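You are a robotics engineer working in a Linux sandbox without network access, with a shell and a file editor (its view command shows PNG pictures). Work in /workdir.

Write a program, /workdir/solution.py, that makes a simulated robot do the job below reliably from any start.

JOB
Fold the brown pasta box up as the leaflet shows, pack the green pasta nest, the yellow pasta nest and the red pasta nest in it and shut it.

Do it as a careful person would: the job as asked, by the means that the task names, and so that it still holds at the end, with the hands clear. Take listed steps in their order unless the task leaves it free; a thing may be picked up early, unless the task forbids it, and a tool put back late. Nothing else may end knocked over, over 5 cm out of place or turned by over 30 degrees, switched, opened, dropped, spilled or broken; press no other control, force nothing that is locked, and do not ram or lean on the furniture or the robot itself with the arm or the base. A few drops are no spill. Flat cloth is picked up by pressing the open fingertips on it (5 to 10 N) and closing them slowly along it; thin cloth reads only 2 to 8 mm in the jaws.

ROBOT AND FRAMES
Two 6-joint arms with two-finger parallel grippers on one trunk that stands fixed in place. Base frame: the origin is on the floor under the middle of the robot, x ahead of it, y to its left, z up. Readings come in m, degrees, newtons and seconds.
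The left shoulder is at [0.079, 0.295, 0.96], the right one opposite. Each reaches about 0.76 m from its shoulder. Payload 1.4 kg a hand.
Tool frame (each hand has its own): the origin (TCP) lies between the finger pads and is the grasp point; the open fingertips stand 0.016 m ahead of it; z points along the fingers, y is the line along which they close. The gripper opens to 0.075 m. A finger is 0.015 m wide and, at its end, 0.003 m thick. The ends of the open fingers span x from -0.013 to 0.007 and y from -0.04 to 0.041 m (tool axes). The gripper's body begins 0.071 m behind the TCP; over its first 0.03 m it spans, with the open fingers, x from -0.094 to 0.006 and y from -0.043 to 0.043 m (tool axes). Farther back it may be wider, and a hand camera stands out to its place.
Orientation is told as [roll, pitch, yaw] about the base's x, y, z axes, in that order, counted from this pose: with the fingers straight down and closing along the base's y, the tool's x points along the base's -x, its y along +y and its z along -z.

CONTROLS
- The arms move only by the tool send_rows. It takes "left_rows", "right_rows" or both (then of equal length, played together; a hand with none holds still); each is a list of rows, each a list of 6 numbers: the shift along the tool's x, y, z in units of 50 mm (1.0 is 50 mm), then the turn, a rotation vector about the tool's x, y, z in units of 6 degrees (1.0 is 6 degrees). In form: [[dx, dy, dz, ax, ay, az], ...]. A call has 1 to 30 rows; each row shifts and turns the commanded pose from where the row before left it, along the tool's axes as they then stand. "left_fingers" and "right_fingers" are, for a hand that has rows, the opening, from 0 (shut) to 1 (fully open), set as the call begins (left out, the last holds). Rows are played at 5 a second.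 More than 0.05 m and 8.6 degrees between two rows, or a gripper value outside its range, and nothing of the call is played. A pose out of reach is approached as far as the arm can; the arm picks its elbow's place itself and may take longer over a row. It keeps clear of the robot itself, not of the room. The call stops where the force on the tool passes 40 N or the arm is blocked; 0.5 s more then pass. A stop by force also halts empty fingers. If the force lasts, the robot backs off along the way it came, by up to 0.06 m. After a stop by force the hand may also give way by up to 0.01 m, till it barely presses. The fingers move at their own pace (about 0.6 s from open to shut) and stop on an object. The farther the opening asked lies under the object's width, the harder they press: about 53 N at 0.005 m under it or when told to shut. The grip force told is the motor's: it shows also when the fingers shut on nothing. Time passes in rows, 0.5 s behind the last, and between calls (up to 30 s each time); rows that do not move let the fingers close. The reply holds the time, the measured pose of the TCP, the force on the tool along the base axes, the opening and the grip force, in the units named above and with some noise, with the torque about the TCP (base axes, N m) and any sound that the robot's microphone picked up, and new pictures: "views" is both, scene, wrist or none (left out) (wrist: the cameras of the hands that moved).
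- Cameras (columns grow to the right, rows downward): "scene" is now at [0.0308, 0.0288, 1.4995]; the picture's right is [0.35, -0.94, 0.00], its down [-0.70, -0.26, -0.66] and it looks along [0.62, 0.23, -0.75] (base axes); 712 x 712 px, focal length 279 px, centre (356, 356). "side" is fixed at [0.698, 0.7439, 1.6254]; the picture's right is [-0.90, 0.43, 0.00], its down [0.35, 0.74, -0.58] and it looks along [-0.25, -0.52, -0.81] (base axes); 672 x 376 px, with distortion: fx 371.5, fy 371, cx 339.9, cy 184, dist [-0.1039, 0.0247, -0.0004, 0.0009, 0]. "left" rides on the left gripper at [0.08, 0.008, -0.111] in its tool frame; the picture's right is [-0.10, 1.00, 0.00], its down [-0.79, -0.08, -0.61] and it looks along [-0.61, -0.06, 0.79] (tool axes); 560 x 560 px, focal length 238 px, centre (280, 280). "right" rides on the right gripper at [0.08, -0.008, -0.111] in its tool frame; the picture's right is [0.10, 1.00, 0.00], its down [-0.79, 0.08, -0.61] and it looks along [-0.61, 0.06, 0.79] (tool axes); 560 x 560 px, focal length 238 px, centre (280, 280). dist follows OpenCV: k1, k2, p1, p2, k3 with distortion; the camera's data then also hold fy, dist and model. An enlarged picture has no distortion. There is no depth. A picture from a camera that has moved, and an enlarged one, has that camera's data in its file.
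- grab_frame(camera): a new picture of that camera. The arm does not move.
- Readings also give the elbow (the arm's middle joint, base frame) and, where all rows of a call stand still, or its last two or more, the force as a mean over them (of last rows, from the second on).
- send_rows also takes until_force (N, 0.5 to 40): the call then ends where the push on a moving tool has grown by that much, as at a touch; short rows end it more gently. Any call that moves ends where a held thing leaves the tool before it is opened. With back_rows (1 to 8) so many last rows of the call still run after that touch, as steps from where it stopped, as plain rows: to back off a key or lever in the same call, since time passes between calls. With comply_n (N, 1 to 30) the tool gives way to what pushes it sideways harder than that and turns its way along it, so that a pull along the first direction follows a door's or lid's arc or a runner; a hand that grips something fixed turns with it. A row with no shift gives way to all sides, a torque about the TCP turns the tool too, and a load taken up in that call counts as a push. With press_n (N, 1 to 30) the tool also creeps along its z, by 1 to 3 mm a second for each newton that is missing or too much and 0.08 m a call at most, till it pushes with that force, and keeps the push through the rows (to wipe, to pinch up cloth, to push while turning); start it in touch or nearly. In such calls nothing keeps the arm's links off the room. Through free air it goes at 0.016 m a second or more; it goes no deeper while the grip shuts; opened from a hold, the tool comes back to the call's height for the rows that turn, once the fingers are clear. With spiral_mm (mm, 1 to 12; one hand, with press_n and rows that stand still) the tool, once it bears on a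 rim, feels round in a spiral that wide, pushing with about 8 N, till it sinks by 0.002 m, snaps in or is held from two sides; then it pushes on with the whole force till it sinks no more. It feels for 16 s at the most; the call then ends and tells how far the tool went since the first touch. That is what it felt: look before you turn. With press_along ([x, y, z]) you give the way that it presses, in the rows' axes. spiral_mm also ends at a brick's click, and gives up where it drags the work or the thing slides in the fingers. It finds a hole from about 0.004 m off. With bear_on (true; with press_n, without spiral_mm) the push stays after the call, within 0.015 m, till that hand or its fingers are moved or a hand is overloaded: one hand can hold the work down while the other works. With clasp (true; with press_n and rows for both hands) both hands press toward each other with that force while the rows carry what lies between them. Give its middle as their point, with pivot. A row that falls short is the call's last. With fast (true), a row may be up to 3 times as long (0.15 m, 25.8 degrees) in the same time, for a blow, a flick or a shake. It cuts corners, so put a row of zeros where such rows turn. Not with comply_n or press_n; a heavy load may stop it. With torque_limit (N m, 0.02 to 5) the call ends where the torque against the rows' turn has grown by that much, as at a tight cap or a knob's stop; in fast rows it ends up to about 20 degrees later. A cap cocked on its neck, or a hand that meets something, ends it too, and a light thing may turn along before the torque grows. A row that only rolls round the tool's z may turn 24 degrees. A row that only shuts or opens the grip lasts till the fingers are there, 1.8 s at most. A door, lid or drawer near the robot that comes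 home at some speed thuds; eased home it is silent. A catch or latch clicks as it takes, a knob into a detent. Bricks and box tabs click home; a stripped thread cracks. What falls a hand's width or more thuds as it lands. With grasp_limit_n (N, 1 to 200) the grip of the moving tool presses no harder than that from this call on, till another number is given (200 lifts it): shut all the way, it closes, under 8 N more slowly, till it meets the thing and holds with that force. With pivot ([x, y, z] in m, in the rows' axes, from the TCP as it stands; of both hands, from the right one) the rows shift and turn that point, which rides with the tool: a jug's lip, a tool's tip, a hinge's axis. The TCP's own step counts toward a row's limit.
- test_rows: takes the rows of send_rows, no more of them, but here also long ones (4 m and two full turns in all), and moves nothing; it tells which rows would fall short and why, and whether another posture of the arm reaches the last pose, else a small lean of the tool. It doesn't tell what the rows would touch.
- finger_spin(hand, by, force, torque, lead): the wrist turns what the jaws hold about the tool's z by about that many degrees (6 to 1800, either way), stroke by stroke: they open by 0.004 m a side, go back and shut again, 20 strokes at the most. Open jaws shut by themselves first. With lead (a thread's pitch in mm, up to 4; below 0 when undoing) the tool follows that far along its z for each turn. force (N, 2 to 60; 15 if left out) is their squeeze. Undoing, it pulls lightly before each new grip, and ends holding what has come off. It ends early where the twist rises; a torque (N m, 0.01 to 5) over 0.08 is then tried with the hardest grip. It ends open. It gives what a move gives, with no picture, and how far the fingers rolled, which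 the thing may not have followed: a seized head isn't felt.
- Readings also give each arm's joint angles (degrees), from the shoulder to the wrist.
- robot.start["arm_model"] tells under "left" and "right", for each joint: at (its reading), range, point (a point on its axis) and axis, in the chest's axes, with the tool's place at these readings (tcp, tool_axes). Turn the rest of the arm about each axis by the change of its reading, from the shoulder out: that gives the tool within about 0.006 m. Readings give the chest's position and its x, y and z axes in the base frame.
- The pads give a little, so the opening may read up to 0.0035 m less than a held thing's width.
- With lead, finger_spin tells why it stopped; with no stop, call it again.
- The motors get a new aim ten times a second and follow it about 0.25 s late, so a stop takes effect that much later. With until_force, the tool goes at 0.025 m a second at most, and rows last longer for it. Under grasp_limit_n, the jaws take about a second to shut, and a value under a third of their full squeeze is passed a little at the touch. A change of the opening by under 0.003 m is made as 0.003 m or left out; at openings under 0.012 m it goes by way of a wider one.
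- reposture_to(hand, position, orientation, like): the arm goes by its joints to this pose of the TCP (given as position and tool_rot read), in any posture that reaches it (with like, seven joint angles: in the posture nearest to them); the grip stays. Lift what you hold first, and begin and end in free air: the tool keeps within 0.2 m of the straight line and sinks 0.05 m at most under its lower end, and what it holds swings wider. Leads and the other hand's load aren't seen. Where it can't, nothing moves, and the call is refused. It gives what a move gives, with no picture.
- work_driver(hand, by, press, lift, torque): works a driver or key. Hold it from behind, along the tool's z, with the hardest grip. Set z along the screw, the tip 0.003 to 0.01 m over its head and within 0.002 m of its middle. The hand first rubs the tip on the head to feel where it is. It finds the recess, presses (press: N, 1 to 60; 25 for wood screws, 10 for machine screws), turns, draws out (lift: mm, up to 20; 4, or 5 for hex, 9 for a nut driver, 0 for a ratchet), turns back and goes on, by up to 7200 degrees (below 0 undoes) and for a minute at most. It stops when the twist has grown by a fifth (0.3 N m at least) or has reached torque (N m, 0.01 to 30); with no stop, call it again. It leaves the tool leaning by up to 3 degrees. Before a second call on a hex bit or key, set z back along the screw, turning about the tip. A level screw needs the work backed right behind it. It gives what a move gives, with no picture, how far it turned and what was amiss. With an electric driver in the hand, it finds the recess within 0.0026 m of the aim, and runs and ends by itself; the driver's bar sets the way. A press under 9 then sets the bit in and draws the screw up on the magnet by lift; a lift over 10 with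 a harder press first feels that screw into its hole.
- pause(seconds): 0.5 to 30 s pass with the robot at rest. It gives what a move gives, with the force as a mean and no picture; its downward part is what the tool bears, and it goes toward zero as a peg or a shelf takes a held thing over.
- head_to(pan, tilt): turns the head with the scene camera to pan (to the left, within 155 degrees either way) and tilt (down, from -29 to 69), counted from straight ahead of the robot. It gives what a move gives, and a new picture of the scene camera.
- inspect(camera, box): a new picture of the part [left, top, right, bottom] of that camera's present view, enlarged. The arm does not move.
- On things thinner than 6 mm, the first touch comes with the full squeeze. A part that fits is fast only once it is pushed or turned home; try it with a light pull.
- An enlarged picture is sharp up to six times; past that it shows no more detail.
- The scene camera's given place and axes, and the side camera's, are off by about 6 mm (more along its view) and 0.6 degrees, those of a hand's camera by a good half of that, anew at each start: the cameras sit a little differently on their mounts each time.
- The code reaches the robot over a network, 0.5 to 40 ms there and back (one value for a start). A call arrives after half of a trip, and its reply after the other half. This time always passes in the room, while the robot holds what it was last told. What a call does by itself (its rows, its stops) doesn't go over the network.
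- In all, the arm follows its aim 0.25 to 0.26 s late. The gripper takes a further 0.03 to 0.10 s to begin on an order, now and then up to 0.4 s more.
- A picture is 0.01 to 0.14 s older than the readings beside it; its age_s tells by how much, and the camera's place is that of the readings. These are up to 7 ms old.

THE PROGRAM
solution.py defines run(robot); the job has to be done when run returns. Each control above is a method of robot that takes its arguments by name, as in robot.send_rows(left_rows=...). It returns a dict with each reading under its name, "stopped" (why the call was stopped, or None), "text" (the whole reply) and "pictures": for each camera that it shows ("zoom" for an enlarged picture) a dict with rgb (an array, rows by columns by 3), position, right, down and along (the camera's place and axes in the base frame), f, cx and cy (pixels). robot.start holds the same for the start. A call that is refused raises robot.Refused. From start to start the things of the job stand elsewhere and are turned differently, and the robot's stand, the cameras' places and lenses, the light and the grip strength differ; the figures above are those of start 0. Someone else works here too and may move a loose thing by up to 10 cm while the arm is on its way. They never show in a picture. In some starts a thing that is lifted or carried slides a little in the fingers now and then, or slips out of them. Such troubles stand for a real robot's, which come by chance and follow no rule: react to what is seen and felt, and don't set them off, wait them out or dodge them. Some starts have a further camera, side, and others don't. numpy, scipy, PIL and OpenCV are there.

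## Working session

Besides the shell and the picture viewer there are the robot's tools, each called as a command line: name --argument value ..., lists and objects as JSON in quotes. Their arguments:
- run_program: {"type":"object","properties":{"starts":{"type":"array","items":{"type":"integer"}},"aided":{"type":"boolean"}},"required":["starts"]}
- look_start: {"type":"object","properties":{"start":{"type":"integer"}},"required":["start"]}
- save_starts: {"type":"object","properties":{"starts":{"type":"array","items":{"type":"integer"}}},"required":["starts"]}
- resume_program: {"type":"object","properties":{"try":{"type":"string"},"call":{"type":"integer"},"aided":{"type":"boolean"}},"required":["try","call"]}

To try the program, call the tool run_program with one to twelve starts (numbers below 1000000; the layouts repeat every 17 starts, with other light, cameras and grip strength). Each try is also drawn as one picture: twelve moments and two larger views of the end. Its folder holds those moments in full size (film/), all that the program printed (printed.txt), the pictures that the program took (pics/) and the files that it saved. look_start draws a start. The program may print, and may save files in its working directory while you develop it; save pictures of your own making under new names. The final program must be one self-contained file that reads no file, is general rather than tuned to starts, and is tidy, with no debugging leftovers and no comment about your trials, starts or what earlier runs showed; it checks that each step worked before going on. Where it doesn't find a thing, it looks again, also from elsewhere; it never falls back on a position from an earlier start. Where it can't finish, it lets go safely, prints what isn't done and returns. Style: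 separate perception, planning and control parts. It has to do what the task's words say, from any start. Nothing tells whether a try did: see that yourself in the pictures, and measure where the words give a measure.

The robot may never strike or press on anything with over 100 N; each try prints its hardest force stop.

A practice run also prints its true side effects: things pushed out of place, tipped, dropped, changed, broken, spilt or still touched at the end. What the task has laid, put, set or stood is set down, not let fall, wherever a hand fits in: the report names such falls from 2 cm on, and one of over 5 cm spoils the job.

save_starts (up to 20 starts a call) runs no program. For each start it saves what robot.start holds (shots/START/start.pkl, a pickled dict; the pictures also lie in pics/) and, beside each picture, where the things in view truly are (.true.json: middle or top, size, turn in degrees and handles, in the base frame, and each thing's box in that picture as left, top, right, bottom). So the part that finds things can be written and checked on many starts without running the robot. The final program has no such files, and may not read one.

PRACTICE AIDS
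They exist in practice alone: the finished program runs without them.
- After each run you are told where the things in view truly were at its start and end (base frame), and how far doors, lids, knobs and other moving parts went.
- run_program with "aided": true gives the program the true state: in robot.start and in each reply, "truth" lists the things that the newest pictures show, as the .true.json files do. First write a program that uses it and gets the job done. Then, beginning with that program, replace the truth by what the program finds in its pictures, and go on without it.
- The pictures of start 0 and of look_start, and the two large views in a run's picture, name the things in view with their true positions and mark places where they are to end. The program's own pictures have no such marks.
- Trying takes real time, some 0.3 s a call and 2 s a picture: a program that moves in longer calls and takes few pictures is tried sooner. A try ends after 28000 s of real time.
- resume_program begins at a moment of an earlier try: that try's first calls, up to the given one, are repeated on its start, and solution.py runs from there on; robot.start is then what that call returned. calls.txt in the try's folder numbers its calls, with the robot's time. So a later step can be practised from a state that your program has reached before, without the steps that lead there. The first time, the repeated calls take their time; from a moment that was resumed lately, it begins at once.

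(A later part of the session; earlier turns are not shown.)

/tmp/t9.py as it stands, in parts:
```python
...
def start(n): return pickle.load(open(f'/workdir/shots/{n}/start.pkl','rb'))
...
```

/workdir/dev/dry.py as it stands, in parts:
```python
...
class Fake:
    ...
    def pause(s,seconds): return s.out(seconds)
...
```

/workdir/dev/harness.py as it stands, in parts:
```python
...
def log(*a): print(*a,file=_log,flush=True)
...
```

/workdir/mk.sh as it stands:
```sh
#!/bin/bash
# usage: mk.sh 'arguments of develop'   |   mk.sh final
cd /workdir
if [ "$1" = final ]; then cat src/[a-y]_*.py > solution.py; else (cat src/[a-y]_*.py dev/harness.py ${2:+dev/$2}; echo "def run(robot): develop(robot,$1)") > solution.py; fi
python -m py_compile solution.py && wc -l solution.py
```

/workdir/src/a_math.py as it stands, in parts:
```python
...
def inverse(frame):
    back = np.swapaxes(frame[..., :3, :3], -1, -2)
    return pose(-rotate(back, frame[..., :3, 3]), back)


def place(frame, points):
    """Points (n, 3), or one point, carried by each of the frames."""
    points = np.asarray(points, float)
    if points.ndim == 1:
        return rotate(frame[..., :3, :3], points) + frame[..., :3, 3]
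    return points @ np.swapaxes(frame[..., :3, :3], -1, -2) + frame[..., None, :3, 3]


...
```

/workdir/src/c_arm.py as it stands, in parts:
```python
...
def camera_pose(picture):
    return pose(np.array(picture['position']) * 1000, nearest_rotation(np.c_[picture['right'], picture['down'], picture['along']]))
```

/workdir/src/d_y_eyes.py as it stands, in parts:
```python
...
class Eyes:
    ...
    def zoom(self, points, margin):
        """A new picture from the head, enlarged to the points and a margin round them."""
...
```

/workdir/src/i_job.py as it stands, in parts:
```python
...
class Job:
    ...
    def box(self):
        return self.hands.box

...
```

run_program --starts '[9,3,0,14]' --aided true

```text
start 9: the program ran to its end; ended at 651 s after 270 calls; force stops 3, the hardest at 48 N; side effects: none; picture: runs/055_start9/film.png
truly, at the start (base frame, m): brown pasta box middle [0.392, 0.069, 0.751], turned 45.0 degrees; green pasta nest middle [0.655, -0.325, 0.771], turned 47.0 degrees; brown pasta box inside top [0.391, 0.07, 0.753], turned 45.0 degrees; yellow pasta nest middle [0.589, -0.264, 0.771], turned 97.0 degrees; red pasta nest middle [0.523, -0.202, 0.771], turned 147.0 degrees; brown pasta box left back ear middle [0.24, 0.058, 0.751], turned to 0.0 degrees (shut 90.0, open 0.0); brown pasta box left side middle [0.31, -0.013, 0.751], turned to 0.0 degrees (shut 90.0, open 0.0); brown pasta box back wall middle [0.321, 0.14, 0.751], turned to -0.0 degrees (shut 90.0, open 0.0); brown pasta box left lid wing middle [0.177, 0.135, 0.751], turned to 0.0 degrees (shut 90.0, open 0.0); brown pasta box lid middle [0.253, 0.208, 0.751], turned to 0.0 degrees (shut 90.0, open 0.0); brown pasta box left front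 ear middle [0.383, -0.085, 0.751], turned to -0.0 degrees (shut 90.0, open 0.0); brown pasta box front wall middle [0.464, -0.002, 0.751], turned to -0.0 degrees (shut 90.0, open 0.0); pasta board middle [0.589, -0.264, 0.754], turned 47.0 degrees; brown pasta box right back ear middle [0.403, 0.221, 0.751], turned to 0.0 degrees (shut 90.0, open 0.0); brown pasta box wall top middle [0.483, -0.022, 0.751], turned to -0.0 degrees (shut 90.0, open 0.0); brown pasta box lid flap middle [0.189, 0.272, 0.751], turned to 0.0 degrees (shut 90.0, open 0.0)
truly, at the end (base frame, m): brown pasta box middle [0.402, 0.062, 0.752], turned 46.0 degrees; green pasta nest middle [0.655, -0.325, 0.771], turned 47.0 degrees; brown pasta box inside top [0.4, 0.064, 0.753], turned 46.0 degrees; yellow pasta nest middle [0.589, -0.264, 0.771], turned 97.0 degrees; red pasta nest middle [0.523, -0.202, 0.771], turned 147.0 degrees; brown pasta box lid flap middle [0.196, 0.263, 0.752], turned to 0.0 degrees (shut 90.0, open 0.0); brown pasta box right lid wing middle [0.332, 0.277, 0.752], turned to 0.0 degrees (shut 90.0, open 0.0); box leaflet middle [0.505, 0.453, 0.883], turned -38.0 degrees; brown pasta box lid middle [0.261, 0.199, 0.751], turned to 0.0 degrees (shut 90.0, open 0.0)
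truly, parts that move: brown pasta box left back ear turns from 90 (shut) to 0 (open) degrees: 0 at the start, -1.8 to 160.5 on the way, 92.7 at the end; brown pasta box left side turns from 90 (shut) to 0 (open) degrees: 0 at the start, 0 to 135.3 on the way, 77.8 at the end; brown pasta box back wall turns from 90 (shut) to 0 (open) degrees: -0 at the start, -0.1 to 0.5 on the way, -0 at the end; brown pasta box left lid wing turns from 90 (shut) to 0 (open) degrees: 0 at the start, 0 to 0 on the way, 0 at the end; brown pasta box lid turns from 90 (shut) to 0 (open) degrees: 0 at the start, -0.1 to 0.2 on the way, 0 at the end; brown pasta box left front ear turns from 90 (shut) to 0 (open) degrees: -0 at the start, -1.9 to 154.8 on the way, 89 at the end; brown pasta box front wall turns from 90 (shut) to 0 (open) degrees: -0 at the start, -2.2 to 46.1 on the way, 13.5 at the end; brown pasta box right back ear turns from 90 (shut) to 0 (open) degrees: 0 at the start, -5.4 to 164.5 on the way, 96.9 at the end

start 3: the program ran to its end; ended at 468 s after 210 calls; force stops 0; side effects: none; picture: runs/055_start3/film.png
truly, at the start (base frame, m): brown pasta box middle [0.476, 0.171, 0.751], turned 0.0 degrees; green pasta nest middle [0.352, -0.139, 0.771], turned -95.0 degrees; brown pasta box inside top [0.476, 0.173, 0.753], turned 0.0 degrees; yellow pasta nest middle [0.442, -0.148, 0.771], turned -45.0 degrees; red pasta nest middle [0.531, -0.156, 0.771], turned 5.0 degrees; brown pasta box left side middle [0.36, 0.171, 0.751], turned to 0.0 degrees (shut 90.0, open 0.0); brown pasta box left back ear middle [0.361, 0.271, 0.751], turned to 0.0 degrees (shut 90.0, open 0.0); brown pasta box left front ear middle [0.36, 0.069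, 0.751], turned to -0.0 degrees (shut 90.0, open 0.0); brown pasta box back wall middle [0.476, 0.272, 0.751], turned to -0.0 degrees (shut 90.0, open 0.0); brown pasta box front wall middle [0.476, 0.07, 0.751], turned to -0.0 degrees (shut 90.0, open 0.0); brown pasta box wall top middle [0.476, 0.043, 0.751], turned to -0.0 degrees (shut 90.0, open 0.0); brown pasta box left lid wing middle [0.371, 0.371, 0.751], turned to 0.0 degrees (shut 90.0, open 0.0); pasta board middle [0.442, -0.148, 0.754], turned -95.0 degrees; brown pasta box inner wall middle [0.476, 0.016, 0.751], turned to 0.0 degrees (shut 90.0, open 0.0); brown pasta box lid middle [0.476, 0.367, 0.751], turned to 0.0 degrees (shut 90.0, open 0.0); brown pasta box right side middle [0.592, 0.171, 0.751], turned to 0.0 degrees (shut 90.0, open 0.0)
truly, at the end (base frame, m): brown pasta box middle [0.473, 0.166, 0.752], turned 2.0 degrees; green pasta nest middle [0.352, -0.139, 0.771], turned -95.0 degrees; brown pasta box inside top [0.473, 0.167, 0.753], turned 2.0 degrees; yellow pasta nest middle [0.442, -0.148, 0.771], turned -45.0 degrees; red pasta nest middle [0.531, -0.156, 0.771], turned 5.0 degrees; brown pasta box left lid wing middle [0.36, 0.361, 0.752], turned to 0.0 degrees (shut 90.0, open 0.0); brown pasta box left back ear middle [0.354, 0.261, 0.752], turned to 0.1 degrees (shut 90.0, open 0.0); brown pasta box lid flap middle [0.462, 0.453, 0.751], turned to 0.0 degrees (shut 90.0, open 0.0); brown pasta box lid middle [0.465, 0.362, 0.752], turned to -0.0 degrees (shut 90.0, open 0.0)
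truly, parts that move: brown pasta box left side turns from 90 (shut) to 0 (open) degrees: 0 at the start, 0 to 0 on the way, 0 at the end; brown pasta box left back ear turns from 90 (shut) to 0 (open) degrees: 0 at the start, 0 to 0.1 on the way, 0.1 at the end; brown pasta box left front ear turns from 90 (shut) to 0 (open) degrees: -0 at the start, -0 to 0.1 on the way, 0 at the end; brown pasta box back wall turns from 90 (shut) to 0 (open) degrees: -0 at the start, -0 to -0 on the way, 0 at the end; brown pasta box front wall turns from 90 (shut) to 0 (open) degrees: -0 at the start, -0 to -0 on the way, 0 at the end; brown pasta box wall top turns from 90 (shut) to 0 (open) degrees: -0 at the start, -0 to -0 on the way, -0 at the end; brown pasta box left lid wing turns from 90 (shut) to 0 (open) degrees: 0 at the start, 0 to 0 on the way, 0 at the end; brown pasta box inner wall turns from 90 (shut) to 0 (open) degrees: 0 at the start, 0 to 0 on the way, -0 at the end

start 0: the program ran to its end; ended at 806 s after 339 calls; force stops 0; side effects: none; picture: runs/055_start0/film.png
truly, at the start (base frame, m): brown pasta box middle [0.428, 0.175, 0.751], turned 45.0 degrees; green pasta nest middle [0.567, -0.109, 0.771], turned -49.0 degrees; brown pasta box inside top [0.426, 0.176, 0.753], turned 45.0 degrees; yellow pasta nest middle [0.636, -0.05, 0.771], turned 1.0 degrees; red pasta nest middle [0.704, 0.008, 0.771], turned 51.0 degrees; brown pasta box back wall middle [0.356, 0.246, 0.751], turned to -0.0 degrees (shut 90.0, open 0.0); brown pasta box left back ear middle [0.275, 0.164, 0.751], turned to 0.0 degrees (shut 90.0, open 0.0); brown pasta box left side middle [0.346, 0.093, 0.751], turned to 0.0 degrees (shut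 90.0, open 0.0); brown pasta box lid middle [0.289, 0.314, 0.751], turned to 0.0 degrees (shut 90.0, open 0.0); brown pasta box left lid wing middle [0.212, 0.241, 0.751], turned to 0.0 degrees (shut 90.0, open 0.0); brown pasta box right back ear middle [0.438, 0.327, 0.751], turned to 0.0 degrees (shut 90.0, open 0.0); brown pasta box left front ear middle [0.418, 0.021, 0.751], turned to -0.0 degrees (shut 90.0, open 0.0); brown pasta box right side middle [0.509, 0.257, 0.751], turned to 0.0 degrees (shut 90.0, open 0.0); brown pasta box right lid wing middle [0.361, 0.39, 0.751], turned to 0.0 degrees (shut 90.0, open 0.0); brown pasta box front wall middle [0.499, 0.104, 0.751], turned to -0.0 degrees (shut 90.0, open 0.0); brown pasta box lid flap middle [0.224, 0.378, 0.751], turned to 0.0 degrees (shut 90.0, open 0.0)
truly, at the end (base frame, m): brown pasta box middle [0.427, 0.17, 0.752], turned 46.0 degrees; green pasta nest middle [0.567, -0.109, 0.771], turned -49.0 degrees; brown pasta box inside top [0.426, 0.171, 0.753], turned 46.0 degrees; yellow pasta nest middle [0.636, -0.05, 0.771], turned 1.0 degrees; red pasta nest middle [0.704, 0.008, 0.771], turned 51.0 degrees; brown pasta box lid flap middle [0.22, 0.368, 0.751], turned to 0.0 degrees (shut 90.0, open 0.0); brown pasta box lid middle [0.285, 0.306, 0.752], turned to -0.0 degrees (shut 90.0, open 0.0); brown pasta box right lid wing middle [0.356, 0.384, 0.752], turned to -0.0 degrees (shut 90.0, open 0.0); brown pasta box left lid wing middle [0.21, 0.232, 0.752], turned to 0.0 degrees (shut 90.0, open 0.0); brown pasta box right back ear middle [0.422, 0.271, 0.78], turned to 89.7 degrees (shut 90.0, open 0.0); brown pasta box back wall middle [0.354, 0.24, 0.752], turned to 0.0 degrees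 (shut 90.0, open 0.0); brown pasta box left back ear middle [0.326, 0.169, 0.781], turned to 91.8 degrees (shut 90.0, open 0.0); box leaflet middle [0.534, 0.576, 0.883], turned -62.0 degrees
truly, parts that move: brown pasta box back wall turns from 90 (shut) to 0 (open) degrees: -0 at the start, -0.1 to 0.2 on the way, 0 at the end; brown pasta box left back ear turns from 90 (shut) to 0 (open) degrees: 0 at the start, -1 to 158.8 on the way, 91.8 at the end; brown pasta box left side turns from 90 (shut) to 0 (open) degrees: 0 at the start, 0 to 134.6 on the way, 77.4 at the end; brown pasta box lid turns from 90 (shut) to 0 (open) degrees: 0 at the start, 0 to 0.1 on the way, -0 at the end; brown pasta box left lid wing turns from 90 (shut) to 0 (open) degrees: 0 at the start, 0 to 0 on the way, 0 at the end; brown pasta box right back ear turns from 90 (shut) to 0 (open) degrees: 0 at the start, -4.8 to 155.7 on the way, 89.7 at the end; brown pasta box left front ear turns from 90 (shut) to 0 (open) degrees: -0 at the start, -1 to 149 on the way, 85.9 at the end; brown pasta box right side turns from 90 (shut) to 0 (open) degrees: 0 at the start, 0 to 136.8 on the way, 78.9 at the end

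start 14: the program ran to its end; ended at 633 s after 268 calls; force stops 0; side effects: none; picture: runs/055_start14/film.png
truly, at the start (base frame, m): brown pasta box middle [0.286, 0.175, 0.751], turned 45.0 degrees; green pasta nest middle [0.429, -0.101, 0.771], turned -59.0 degrees; brown pasta box inside top [0.285, 0.176, 0.753], turned 45.0 degrees; yellow pasta nest middle [0.506, -0.055, 0.771], turned -9.0 degrees; red pasta nest middle [0.583, -0.008, 0.771], turned 41.0 degrees; brown pasta box front wall middle [0.357, 0.104, 0.751], turned to -0.0 degrees (shut 90.0, open 0.0); brown pasta box wall top middle [0.377, 0.084, 0.751], turned to -0.0 degrees (shut 90.0, open 0.0); brown pasta box left side middle [0.204, 0.093, 0.751], turned to 0.0 degrees (shut 90.0, open 0.0); brown pasta box back wall middle [0.215, 0.246, 0.751], turned to -0.0 degrees (shut 90.0, open 0.0); brown pasta box right side middle [0.368, 0.257, 0.751], turned to 0.0 degrees (shut 90.0, open 0.0); brown pasta box inner wall middle [0.396, 0.065, 0.751], turned to 0.0 degrees (shut 90.0, open 0.0); brown pasta box left front ear middle [0.277, 0.021, 0.751], turned to -0.0 degrees (shut 90.0, open 0.0); brown pasta box right front ear middle [0.44, 0.184, 0.751], turned to -0.0 degrees (shut 90.0, open 0.0); brown pasta box left back ear middle [0.134, 0.164, 0.751], turned to 0.0 degrees (shut 90.0, open 0.0); brown pasta box right back ear middle [0.297, 0.327, 0.751], turned to 0.0 degrees (shut 90.0, open 0.0); brown pasta box lid middle [0.147, 0.314, 0.751], turned to 0.0 degrees (shut 90.0, open 0.0)
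truly, at the end (base frame, m): brown pasta box middle [0.362, 0.217, 0.752], turned 59.0 degrees; green pasta nest middle [0.429, -0.101, 0.771], turned -59.0 degrees; brown pasta box inside top [0.361, 0.218, 0.753], turned 59.0 degrees; yellow pasta nest middle [0.506, -0.055, 0.771], turned -9.0 degrees; red pasta nest middle [0.583, -0.008, 0.771], turned 41.0 degrees; brown pasta box right lid wing middle [0.245, 0.409, 0.752], turned to 0.0 degrees (shut 90.0, open 0.0); box leaflet middle [0.381, 0.572, 0.883], turned -40.0 degrees; brown pasta box lid flap middle [0.115, 0.363, 0.751], turned to 0.0 degrees (shut 90.0, open 0.0); brown pasta box lid middle [0.193, 0.317, 0.751], turned to -0.0 degrees (shut 90.0, open 0.0); brown pasta box right back ear middle [0.337, 0.313, 0.78], turned to 94.9 degrees (shut 90.0, open 0.0); brown pasta box back wall middle [0.275, 0.268, 0.752], turned to -0.0 degrees (shut 90.0, open 0.0); brown pasta box left lid wing middle [0.137, 0.228, 0.752], turned to 0.1 degrees (shut 90.0, open 0.0); brown pasta box left back ear middle [0.263, 0.192, 0.782], turned to 91.7 degrees (shut 90.0, open 0.0); brown pasta box right side middle [0.411, 0.3, 0.775], turned to 78.4 degrees (shut 90.0, open 0.0); brown pasta box left side middle [0.312, 0.133, 0.775], turned to 75.3 degrees (shut 90.0, open 0.0); brown pasta box right front ear middle [0.462, 0.236, 0.781], turned to 85.2 degrees (shut 90.0, open 0.0)
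truly, parts that move: brown pasta box front wall turns from 90 (shut) to 0 (open) degrees: -0 at the start, -0 to 45.6 on the way, 18.3 at the end; brown pasta box wall top turns from 90 (shut) to 0 (open) degrees: -0 at the start, -0 to 55.5 on the way, 34.9 at the end; brown pasta box left side turns from 90 (shut) to 0 (open) degrees: 0 at the start, 0 to 135.4 on the way, 75.3 at the end; brown pasta box back wall turns from 90 (shut) to 0 (open) degrees: -0 at the start, -0 to 0.2 on the way, -0 at the end; brown pasta box right side turns from 90 (shut) to 0 (open) degrees: 0 at the start, 0 to 136.6 on the way, 78.4 at the end; brown pasta box inner wall turns from 90 (shut) to 0 (open) degrees: 0 at the start, -1.4 to 7.9 on the way, 0.1 at the end; brown pasta box left front ear turns from 90 (shut) to 0 (open) degrees: -0 at the start, -2 to 149.2 on the way, 85.9 at the end; brown pasta box right front ear turns from 90 (shut) to 0 (open) degrees: -0 at the start, -4.2 to 148 on the way, 85.2 at the end
```

```bash
cd /workdir; grep -v '^     \.' runs/055_start9/log.txt | grep -v '^     [a-z]*$' | cut -c1-170 | head -60
```

```text
== 0 finding the blank t=0
  NESTS #39 yellow 596,-269,756 err -1,-1,0; red 532,-206,756 err 0,-1,0; green 664,-331,756 err 1,-1,0;
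== 1 the left side t=61
  PLAN hold:l0.3 z(-47,-13,-87) nudge:r0.0 z(-24,-0,-97) push:r0.0 z(28,-0,-96) set:r0.0 z(14,-0,-99)
    check 0.47/0.48
  LOOK #61 t=135 q=0.36 @401,65,45 err -0.5,0.8,0.0 [L=-59] cpu 1: L=78 lf=-1 lb=-1
== 2 the right side t=135
  PLAN hold:r0.2 z(28,8,-96) nudge:l0.0 z(24,-0,-97) push:l0.1 z(-27,-21,-94) set:l0.1 z(-14,-21,-97)
    check 0.40/0.36
  LOOK #82 t=184 q=0.29 @401,65,45 err -0.1,0.5,-0.3 [] cpu 1: L=78 R=79 lf=-1 rf=-1 lb=-1 rb=-1
== 3 the left front ear t=184
  PLAN hold:l0.1 z(-8,-2,-100) push:r0.1 z(23,6,-97) set:r0.0 z(-1,7,-100)
    check 0.27/0.29
  LOOK #97 t=219 q=0.35 @401,65,45 err -0.1,0.6,-0.3 [L=3] cpu 1: L=72 R=78 lf=89 rf=-1 lb=-1 rb=-1
== 4 the right front ear t=219
  PLAN lug:l0.0 z(-20,0,-98) 361,65 45
    check 0.32/0.35
  LOOK #106 t=237 q=0.35 @369,65,45 err -0.4,1.0,-0.2 [L=3 lb=-3] cpu 1: L=72 R=79 lf=89 rf=-1 lb=-1 rb=-1
  PLAN hold:r0.2 z(28,-7,-96) push:l0.8 z(-7,1,-100) set:l0.2 z(-2,-7,-100)
    check 0.31/0.35
  LOOK #122 t=280 q=0.33 @369,66,45 err 0.2,0.8,-0.3 [lb=-3] cpu 1: L=72 R=73 lf=89 rf=87 lb=-1 rb=-1 T=1
== 5 the left back ear t=280
  PLAN lug:l0.0 z(32,-0,-95) 409,66 45
    check 0.25/0.33
  LOOK #131 t=299 q=0.37 @406,64,45 err -0.3,0.5,0.4 [] cpu 1: L=72 R=73 lf=89 rf=87 lb=-1 rb=-1 T=1
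  PLAN hold:r0.1 z(8,2,-100) push:l0.5 z(3,-6,-100) set:l1.3 z(-11,-39,-91)
    check 0.34/0.37
   !! left hand out of reach, approached as far as the arm can: row 23 (row 23: the arm would meet the other arm; short by 0.0
  MISHAP a pose is out of reach
  withdraw
  LOOK #138 t=319 q=0.37 @406,64,45 err -0.4,0.5,0.4 [L=3] cpu 1: L=72 R=73 lf=89 rf=87 lb=-1 rb=-1 T=1
  PLAN hold:r0.1 z(-8,-2,-100) push:l0.5 z(3,-6,-100) set:l1.3 z(-11,-39,-91)
    check 0.34/0.37
   !! left hand out of reach, approached as far as the arm can: row 23 (row 23: the arm would meet the other arm; short by 0.0
  MISHAP a pose is out of reach
  withdraw
  LOOK #145 t=340 q=0.37 @406,64,45 err -0.4,0.4,0.4 [L=3] cpu 1: L=72 R=73 lf=89 rf=87 lb=-1 rb=-1
  PLAN hold:r0.1 z(-2,-8,-100) push:l0.5 z(3,-6,-100) set:l1.3 z(-11,-39,-91)
    check 0.33/0.37
  LOOK #160 t=384 q=0.37 @406,64,45 err -0.1,0.5,0.3 [L=3] cpu 1: L=71 R=73 lf=89 rf=87 lb=93 rb=-1
== 6 the right back ear t=384
  PLAN hold:r0.1 z(2,8,-100) push:l0.1 z(-20,-14,-97) set:l0.6 z(37,-17,-91)
    check 0.33/0.37
  LOOK #175 t=420 q=0.37 @406,64,45 err -0.2,0.6,0.3 [] cpu 1: L=71 R=72 lf=89 rf=87 lb=93 rb=88
  PLAN hold:r0.0 z(-6,-6,-100) set:l0.3 z(-11,-39,-91)
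    check 0.32/0.37
  LOOK #187 t=452 q=0.38 @406,64,45 err -0.2,0.7,0.2 [] cpu 1: L=71 R=72 lf=89 rf=87 lb=93 rb=97
== 7 the front wall t=452
  PLAN hold:l0.1 z(-8,-2,-100) set:r0.0 z(14,-0,-99)
    check 0.32/0.38
  LOOK #198 t=480 q=0.35 @406,64,45 err -0.2,0.8,0.3 [] cpu 1: L=78 R=72 lf=89 rf=87 lb=93 rb=97
  PLAN hold:r0.2 z(21,-21,-96) set:l0.1 z(-14,-21,-97)
    check 0.32/0.35
  LOOK #209 t=507 q=0.36 @406,64,45 err -0.2,0.7,0.2 [] cpu 1: L=78 R=79 lf=89 rf=87 lb=93 rb=97
  PLAN hold:l0.3 z(-13,-47,-87) nudge:r0.1 z(21,-24,-95) push:r0.2 z(41,37,-83)
    check 0.35/0.36
  MISHAP the fingers slip off the edge
  withdraw
  LOOK #246 t=591 q=0.35 @407,61,45 err -0.4,0.6,-0.3 [T=3] cpu 1: L=78 R=79 lf=89 rf=87 lb=93 rb=97 F=14 T=34 I=1
  PLAN hold:l0.3 z(-13,-47,-87) push:r0.2 z(41,37,-83)
```

```bash
cd /workdir; head -24 runs/055_start3/log.txt | cut -c1-150; echo; sed -n 1,22p runs/055_start9/log.txt | cut -c1-150
```

```text
== 0 finding the blank t=0
  NESTS #40 yellow 443,-148,754 err -1,-0,0; red 532,-157,754 err -2,-2,0; green 353,-140,754 err -1,-1,0;
== 1 the left side t=66
  PLAN hold:l0.2 z(-15,-25,-96) nudge:r0.4 z(-22,41,-89) push:r0.2 z(27,21,-94) set:r0.2 z(25,41,-88)
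    check 0.51/0.51
     . 43 l 18,44,1 F-1,2,-23 || @478,172,0
     nudge
     . 45 r -153,-4,4 F-0,1,-12 || 
     . 46 r -140,-6,2 F8,0,-5 || 
     . 47 r -142,-6,2 F18,-0,-7 | l 19,44,-4 F-14,3,-20 || 
     . 48 r -61,2,39 F0,-1,-1 | l 19,44,-3 F-15,3,-20 || 
     . 49 r -144,-4,25 F-1,-0,2 | l 18,43,1 F-0,2,-24 || 
     . 51 r -151,-4,3 F-0,1,-13 || 
     . 52 r -141,-6,2 F8,1,-5 || 
     . 53 r -143,-7,3 F18,-0,-7 | l 19,43,-3 F-14,3,-20 || 
     . 54 r -60,1,38 F-0,-1,-0 | l 19,43,-4 F-15,4,-19 || 
     . 55 r -144,-2,25 F-1,-1,2 | l 18,43,1 F-0,2,-24 || 
     . 57 r -151,-4,3 F-0,1,-13 || 
     . 58 r -141,-5,2 F9,2,-5 || @478,171,0
     . 59 r -143,-6,2 F19,1,-8 | l 19,43,-4 F-14,4,-19 || 
     . 60 r -60,3,37 F0,-0,0 | l 19,43,-3 F-14,4,-19 || 
     . 61 r -143,-1,24 F-1,-1,2 | l 17,43,1 F-1,2,-23 || 
     . 63 r -151,-3,3 F-0,1,-13 || 
     . 64 r -141,-5,2 F8,1,-5 || 

== 0 finding the blank t=0
  NESTS #39 yellow 596,-269,756 err -1,-1,0; red 532,-206,756 err 0,-1,0; green 664,-331,756 err 1,-1,0;
== 1 the left side t=61
  PLAN hold:l0.3 z(-47,-13,-87) nudge:r0.0 z(-24,-0,-97) push:r0.0 z(28,-0,-96) set:r0.0 z(14,-0,-99)
    check 0.47/0.48
     . 42 l 19,2,4 F-0,2,-26 || @402,66,45
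     nudge
     . 44 r -148,3,-1 F-0,-1,-9 || 
     . 45 r -142,2,-1 F9,-1,-5 || L=1
     . 46 r -146,2,2 F19,-1,-9 | l 20,2,2 F-12,2,-24 || L=2
     . 47 r -137,2,27 F19,-1,-7 | l 20,2,1 F-13,2,-24 || L=34
     . 48 r -144,0,22 F-0,0,1 | l 19,2,4 F-0,2,-26 || L=13
     push
     . 50 r -144,2,2 F0,-0,0 | l 19,2,4 F-0,2,-26 || 
     . 51 r -100,-2,43 F6,1,-4 | l 19,3,2 F-5,2,-25 || L=82
     . 52 r -144,1,12 F2,2,-4 | l 20,3,4 F-0,2,-26 || L=40 @402,65,45
     set
     . 55 r -137,-0,11 F-0,0,2 | l 19,3,4 F-0,3,-26 || 
     . 56 r -71,-0,22 F4,0,-5 | l 20,3,3 F-3,2,-26 || L=135 lf=-1 lb=-1
     . 58 r -120,1,26 F-0,1,3 | l 19,3,4 F0,2,-26 || L=78
     . 59 l 19,2,12 F2,1,2 || 
  LOOK #61 t=135 q=0.36 @401,65,45 err -0.5,0.8,0.0 [L=-59] cpu 1: L=78 lf=-1 lb=-1
```

```bash
cd /workdir; ls runs/055_start3/ck | head -3; cat > dev/x1.py <<'E'
def extra(j):
    h=j.hands; p=h.robot; r=p.pause(seconds=1); log(r['right_contact_force'],r['left_contact_force'],r['right_joint angles'])
    p.grab_frame(camera='right'); p.inspect(camera='right',box=[200,170,360,330])
    pt=place(j.box.frame,(-140,0,10)); j.eyes.zoom(pt[None],40)
    S=pickle.load(open('/workdir/shots/3/start.pkl','rb'))['pictures']['side']; c=place(inverse(camera_pose(S)),pt); u,v=S['f']*c[:2]/c[2]+[S['cx'],S['cy']]
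    p.inspect(camera='side',box=[int(u-40),int(v-30),int(u+40),int(v+30)])
E
./mk.sh 'resume="/workdir/runs/055_start3/ck/40.pkl",first=99,extra=extra' x1.py; python - <<'E'
import pickle,numpy as np
np.set_printoptions(precision=1,suppress=True)
for n in (9,3,0,14):
    import glob
    f=sorted(glob.glob(f'/workdir/runs/055_start{n}/ck/*.pkl'),key=lambda s:int(s.split('/')[-1][:-4]))[0]; c=pickle.load(open(f,'rb'))
    print(n,c['box'][0][:3,3],c['eyes'][0][:3],np.degrees(c['eyes'][0][3:]))
    for h,(o,s,m) in c['arms'].items(): print('  ',h,np.degrees(o),s,m[:3],np.degrees(m[3:]))
E
```

```text
115.pkl
152.pkl
175.pkl
2188 solution.py
9 [401.6  65.7 746.7] [ 1.4 -3.7 -2.6] [0.1 0.4 0.1]
   left [ 0.4 -0.3 -0.3 -3.5 -0.4  2. ] [-5.7  1.2 -2.5] [-0.3  1.9 -2.6] [ 0.3 -0.  -0. ]
   right [-0.5  1.3 -1.3 -0.2  1.3 -0.1] [ 1.6  0.1 -0.1] [-0.9 -0.8 -0.4] [-0.3  0.3  0.3]
3 [477.7 171.9 745.1] [-1.7 -8.6  6.8] [ 0.2  0.1 -0.2]
   left [-0.4  0.3  0.7 -2.2 -0.3  0.4] [-0.8  0.2  0.8] [1.4 3.5 1.6] [-0.4 -0.  -0.1]
   right [ 0.   0.3 -0.3 -3.4 -0.4 -5.1] [-11.1  -1.6  -1.2] [-0.2 -2.4  4.2] [-0.1 -0.1 -0.1]
0 [428.9 173.3 750. ] [-3.2 -0.   1.1] [-0.1  0.7 -0.1]
   left [-1.3 -0.7  0.6 -1.  -2.3  1.2] [-0.9 -1.3 -0. ] [-1.8 -1.9  0.7] [-0.1  0.1  0.1]
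   right [ 1.   0.7 -0.2 -1.4  3.   1.9] [0.8 0.  0.7] [-1.8  6.4 -1.3] [-0.3  0.1  0.2]
14 [282.6 177.1 748.2] [ 0.9  2.1 -3. ] [-0.8  0.2  0.3]
   left [-0.6 -0.2  0.9 -0.7 -1.1  1.2] [-0.8  3.6  0.4] [-0.7  3.2 -3.2] [0.1 0.1 0.1]
   right [-0.9  1.  -0.6  2.2 -1.4 -0. ] [ 4.5 -2.   0.1] [ 0.2  1.1 -2.8] [ 0.  -0.3 -0.2]
```

resume_program --try "runs/055_start3" --call 47 --aided true

```text
start 3: the program ran to its end; ended at 100 s after 5 calls; force stops 0; side effects: pasta box is still touched; pasta box left side is still touched; picture: runs/056_start3/film.png
truly, at the start (base frame, m): brown pasta box middle [0.476, 0.171, 0.751], turned 0.0 degrees; green pasta nest middle [0.352, -0.139, 0.771], turned -95.0 degrees; brown pasta box inside top [0.476, 0.173, 0.753], turned 0.0 degrees; yellow pasta nest middle [0.442, -0.148, 0.771], turned -45.0 degrees; red pasta nest middle [0.531, -0.156, 0.771], turned 5.0 degrees; brown pasta box left side middle [0.36, 0.171, 0.751], turned to 0.0 degrees (shut 90.0, open 0.0); brown pasta box left back ear middle [0.361, 0.271, 0.751], turned to 0.0 degrees (shut 90.0, open 0.0); brown pasta box left front ear middle [0.36, 0.069, 0.751], turned to -0.0 degrees (shut 90.0, open 0.0); brown pasta box back wall middle [0.476, 0.272, 0.751], turned to -0.0 degrees (shut 90.0, open 0.0); brown pasta box front wall middle [0.476, 0.07, 0.751], turned to -0.0 degrees (shut 90.0, open 0.0); brown pasta box wall top middle [0.476, 0.043, 0.751], turned to -0.0 degrees (shut 90.0, open 0.0); brown pasta box left lid wing middle [0.371, 0.371, 0.751], turned to 0.0 degrees (shut 90.0, open 0.0); pasta board middle [0.442, -0.148, 0.754], turned -95.0 degrees; brown pasta box inner wall middle [0.476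, 0.016, 0.751], turned to 0.0 degrees (shut 90.0, open 0.0); brown pasta box lid middle [0.476, 0.367, 0.751], turned to 0.0 degrees (shut 90.0, open 0.0); brown pasta box right side middle [0.592, 0.171, 0.751], turned to 0.0 degrees (shut 90.0, open 0.0)
truly, at the end (base frame, m): brown pasta box middle [0.476, 0.171, 0.751], turned 0.0 degrees; green pasta nest middle [0.352, -0.139, 0.771], turned -95.0 degrees; brown pasta box inside top [0.476, 0.173, 0.753], turned 0.0 degrees; yellow pasta nest middle [0.442, -0.148, 0.771], turned -45.0 degrees; red pasta nest middle [0.531, -0.156, 0.771], turned 5.0 degrees; brown pasta box left side middle [0.361, 0.171, 0.751], turned to -0.0 degrees (shut 90.0, open 0.0); brown pasta box back wall middle [0.476, 0.272, 0.751], turned to 0.0 degrees (shut 90.0, open 0.0); brown pasta box left front ear middle [0.361, 0.068, 0.752], turned to 0.0 degrees (shut 90.0, open 0.0); brown pasta box right side middle [0.592, 0.171, 0.751], turned to 0.0 degrees (shut 90.0, open 0.0); brown pasta box left back ear middle [0.361, 0.271, 0.752], turned to 0.0 degrees (shut 90.0, open 0.0); brown pasta box right back ear middle [0.592, 0.271, 0.751], turned to 0.0 degrees (shut 90.0, open 0.0); brown pasta box front wall middle [0.476, 0.07, 0.752], turned to -0.0 degrees (shut 90.0, open 0.0); brown pasta box lid middle [0.476, 0.367, 0.752], turned to -0.0 degrees (shut 90.0, open 0.0); brown pasta box wall top middle [0.476, 0.043, 0.752], turned to -0.0 degrees (shut 90.0, open 0.0); brown pasta box right front ear middle [0.592, 0.069, 0.752], turned to -0.0 degrees (shut 90.0, open 0.0); brown pasta box right lid wing middle [0.581, 0.37, 0.751], turned to 0.0 degrees (shut 90.0, open 0.0)
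truly, parts that move: brown pasta box left side turns from 90 (shut) to 0 (open) degrees: 0 at the start, 0 to 0 on the way, -0 at the end; brown pasta box left back ear turns from 90 (shut) to 0 (open) degrees: 0 at the start, 0 to 0 on the way, 0 at the end; brown pasta box left front ear turns from 90 (shut) to 0 (open) degrees: -0 at the start, -0 to -0 on the way, 0 at the end; brown pasta box back wall turns from 90 (shut) to 0 (open) degrees: -0 at the start, -0 to -0 on the way, 0 at the end; brown pasta box front wall turns from 90 (shut) to 0 (open) degrees: -0 at the start, -0 to -0 on the way, -0 at the end; brown pasta box wall top turns from 90 (shut) to 0 (open) degrees: -0 at the start, -0 to -0 on the way, -0 at the end; brown pasta box left lid wing turns from 90 (shut) to 0 (open) degrees: 0 at the start, 0 to 0 on the way, 0 at the end; brown pasta box inner wall turns from 90 (shut) to 0 (open) degrees: 0 at the start, 0 to 0 on the way, 0 at the end
```

```bash
cd /workdir && wc -l src/*.py dev/*.py && ls runs | tail -20
```

```text
   124 src/a_math.py
   177 src/b_shapes.py
   142 src/c_arm.py
   244 src/d_vision.py
   125 src/d_w_table.py
    68 src/d_x_calib.py
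    79 src/d_y_eyes.py
   383 src/e_plan.py
   206 src/f_steps.py
    77 src/g_rig.py
   224 src/h_hands.py
   209 src/i_job.py
    44 dev/dry.py
    12 dev/grid.py
   123 dev/harness.py
    13 dev/lab2.py
     6 dev/x1.py
  2256 total
053_start14
053_start2
053_start3
054_start1
054_start11
054_start12
054_start13
054_start15
054_start16
054_start4
054_start5
054_start6
054_start7
054_start8
054_start9
055_start0
055_start14
055_start3
055_start9
056_start3
```

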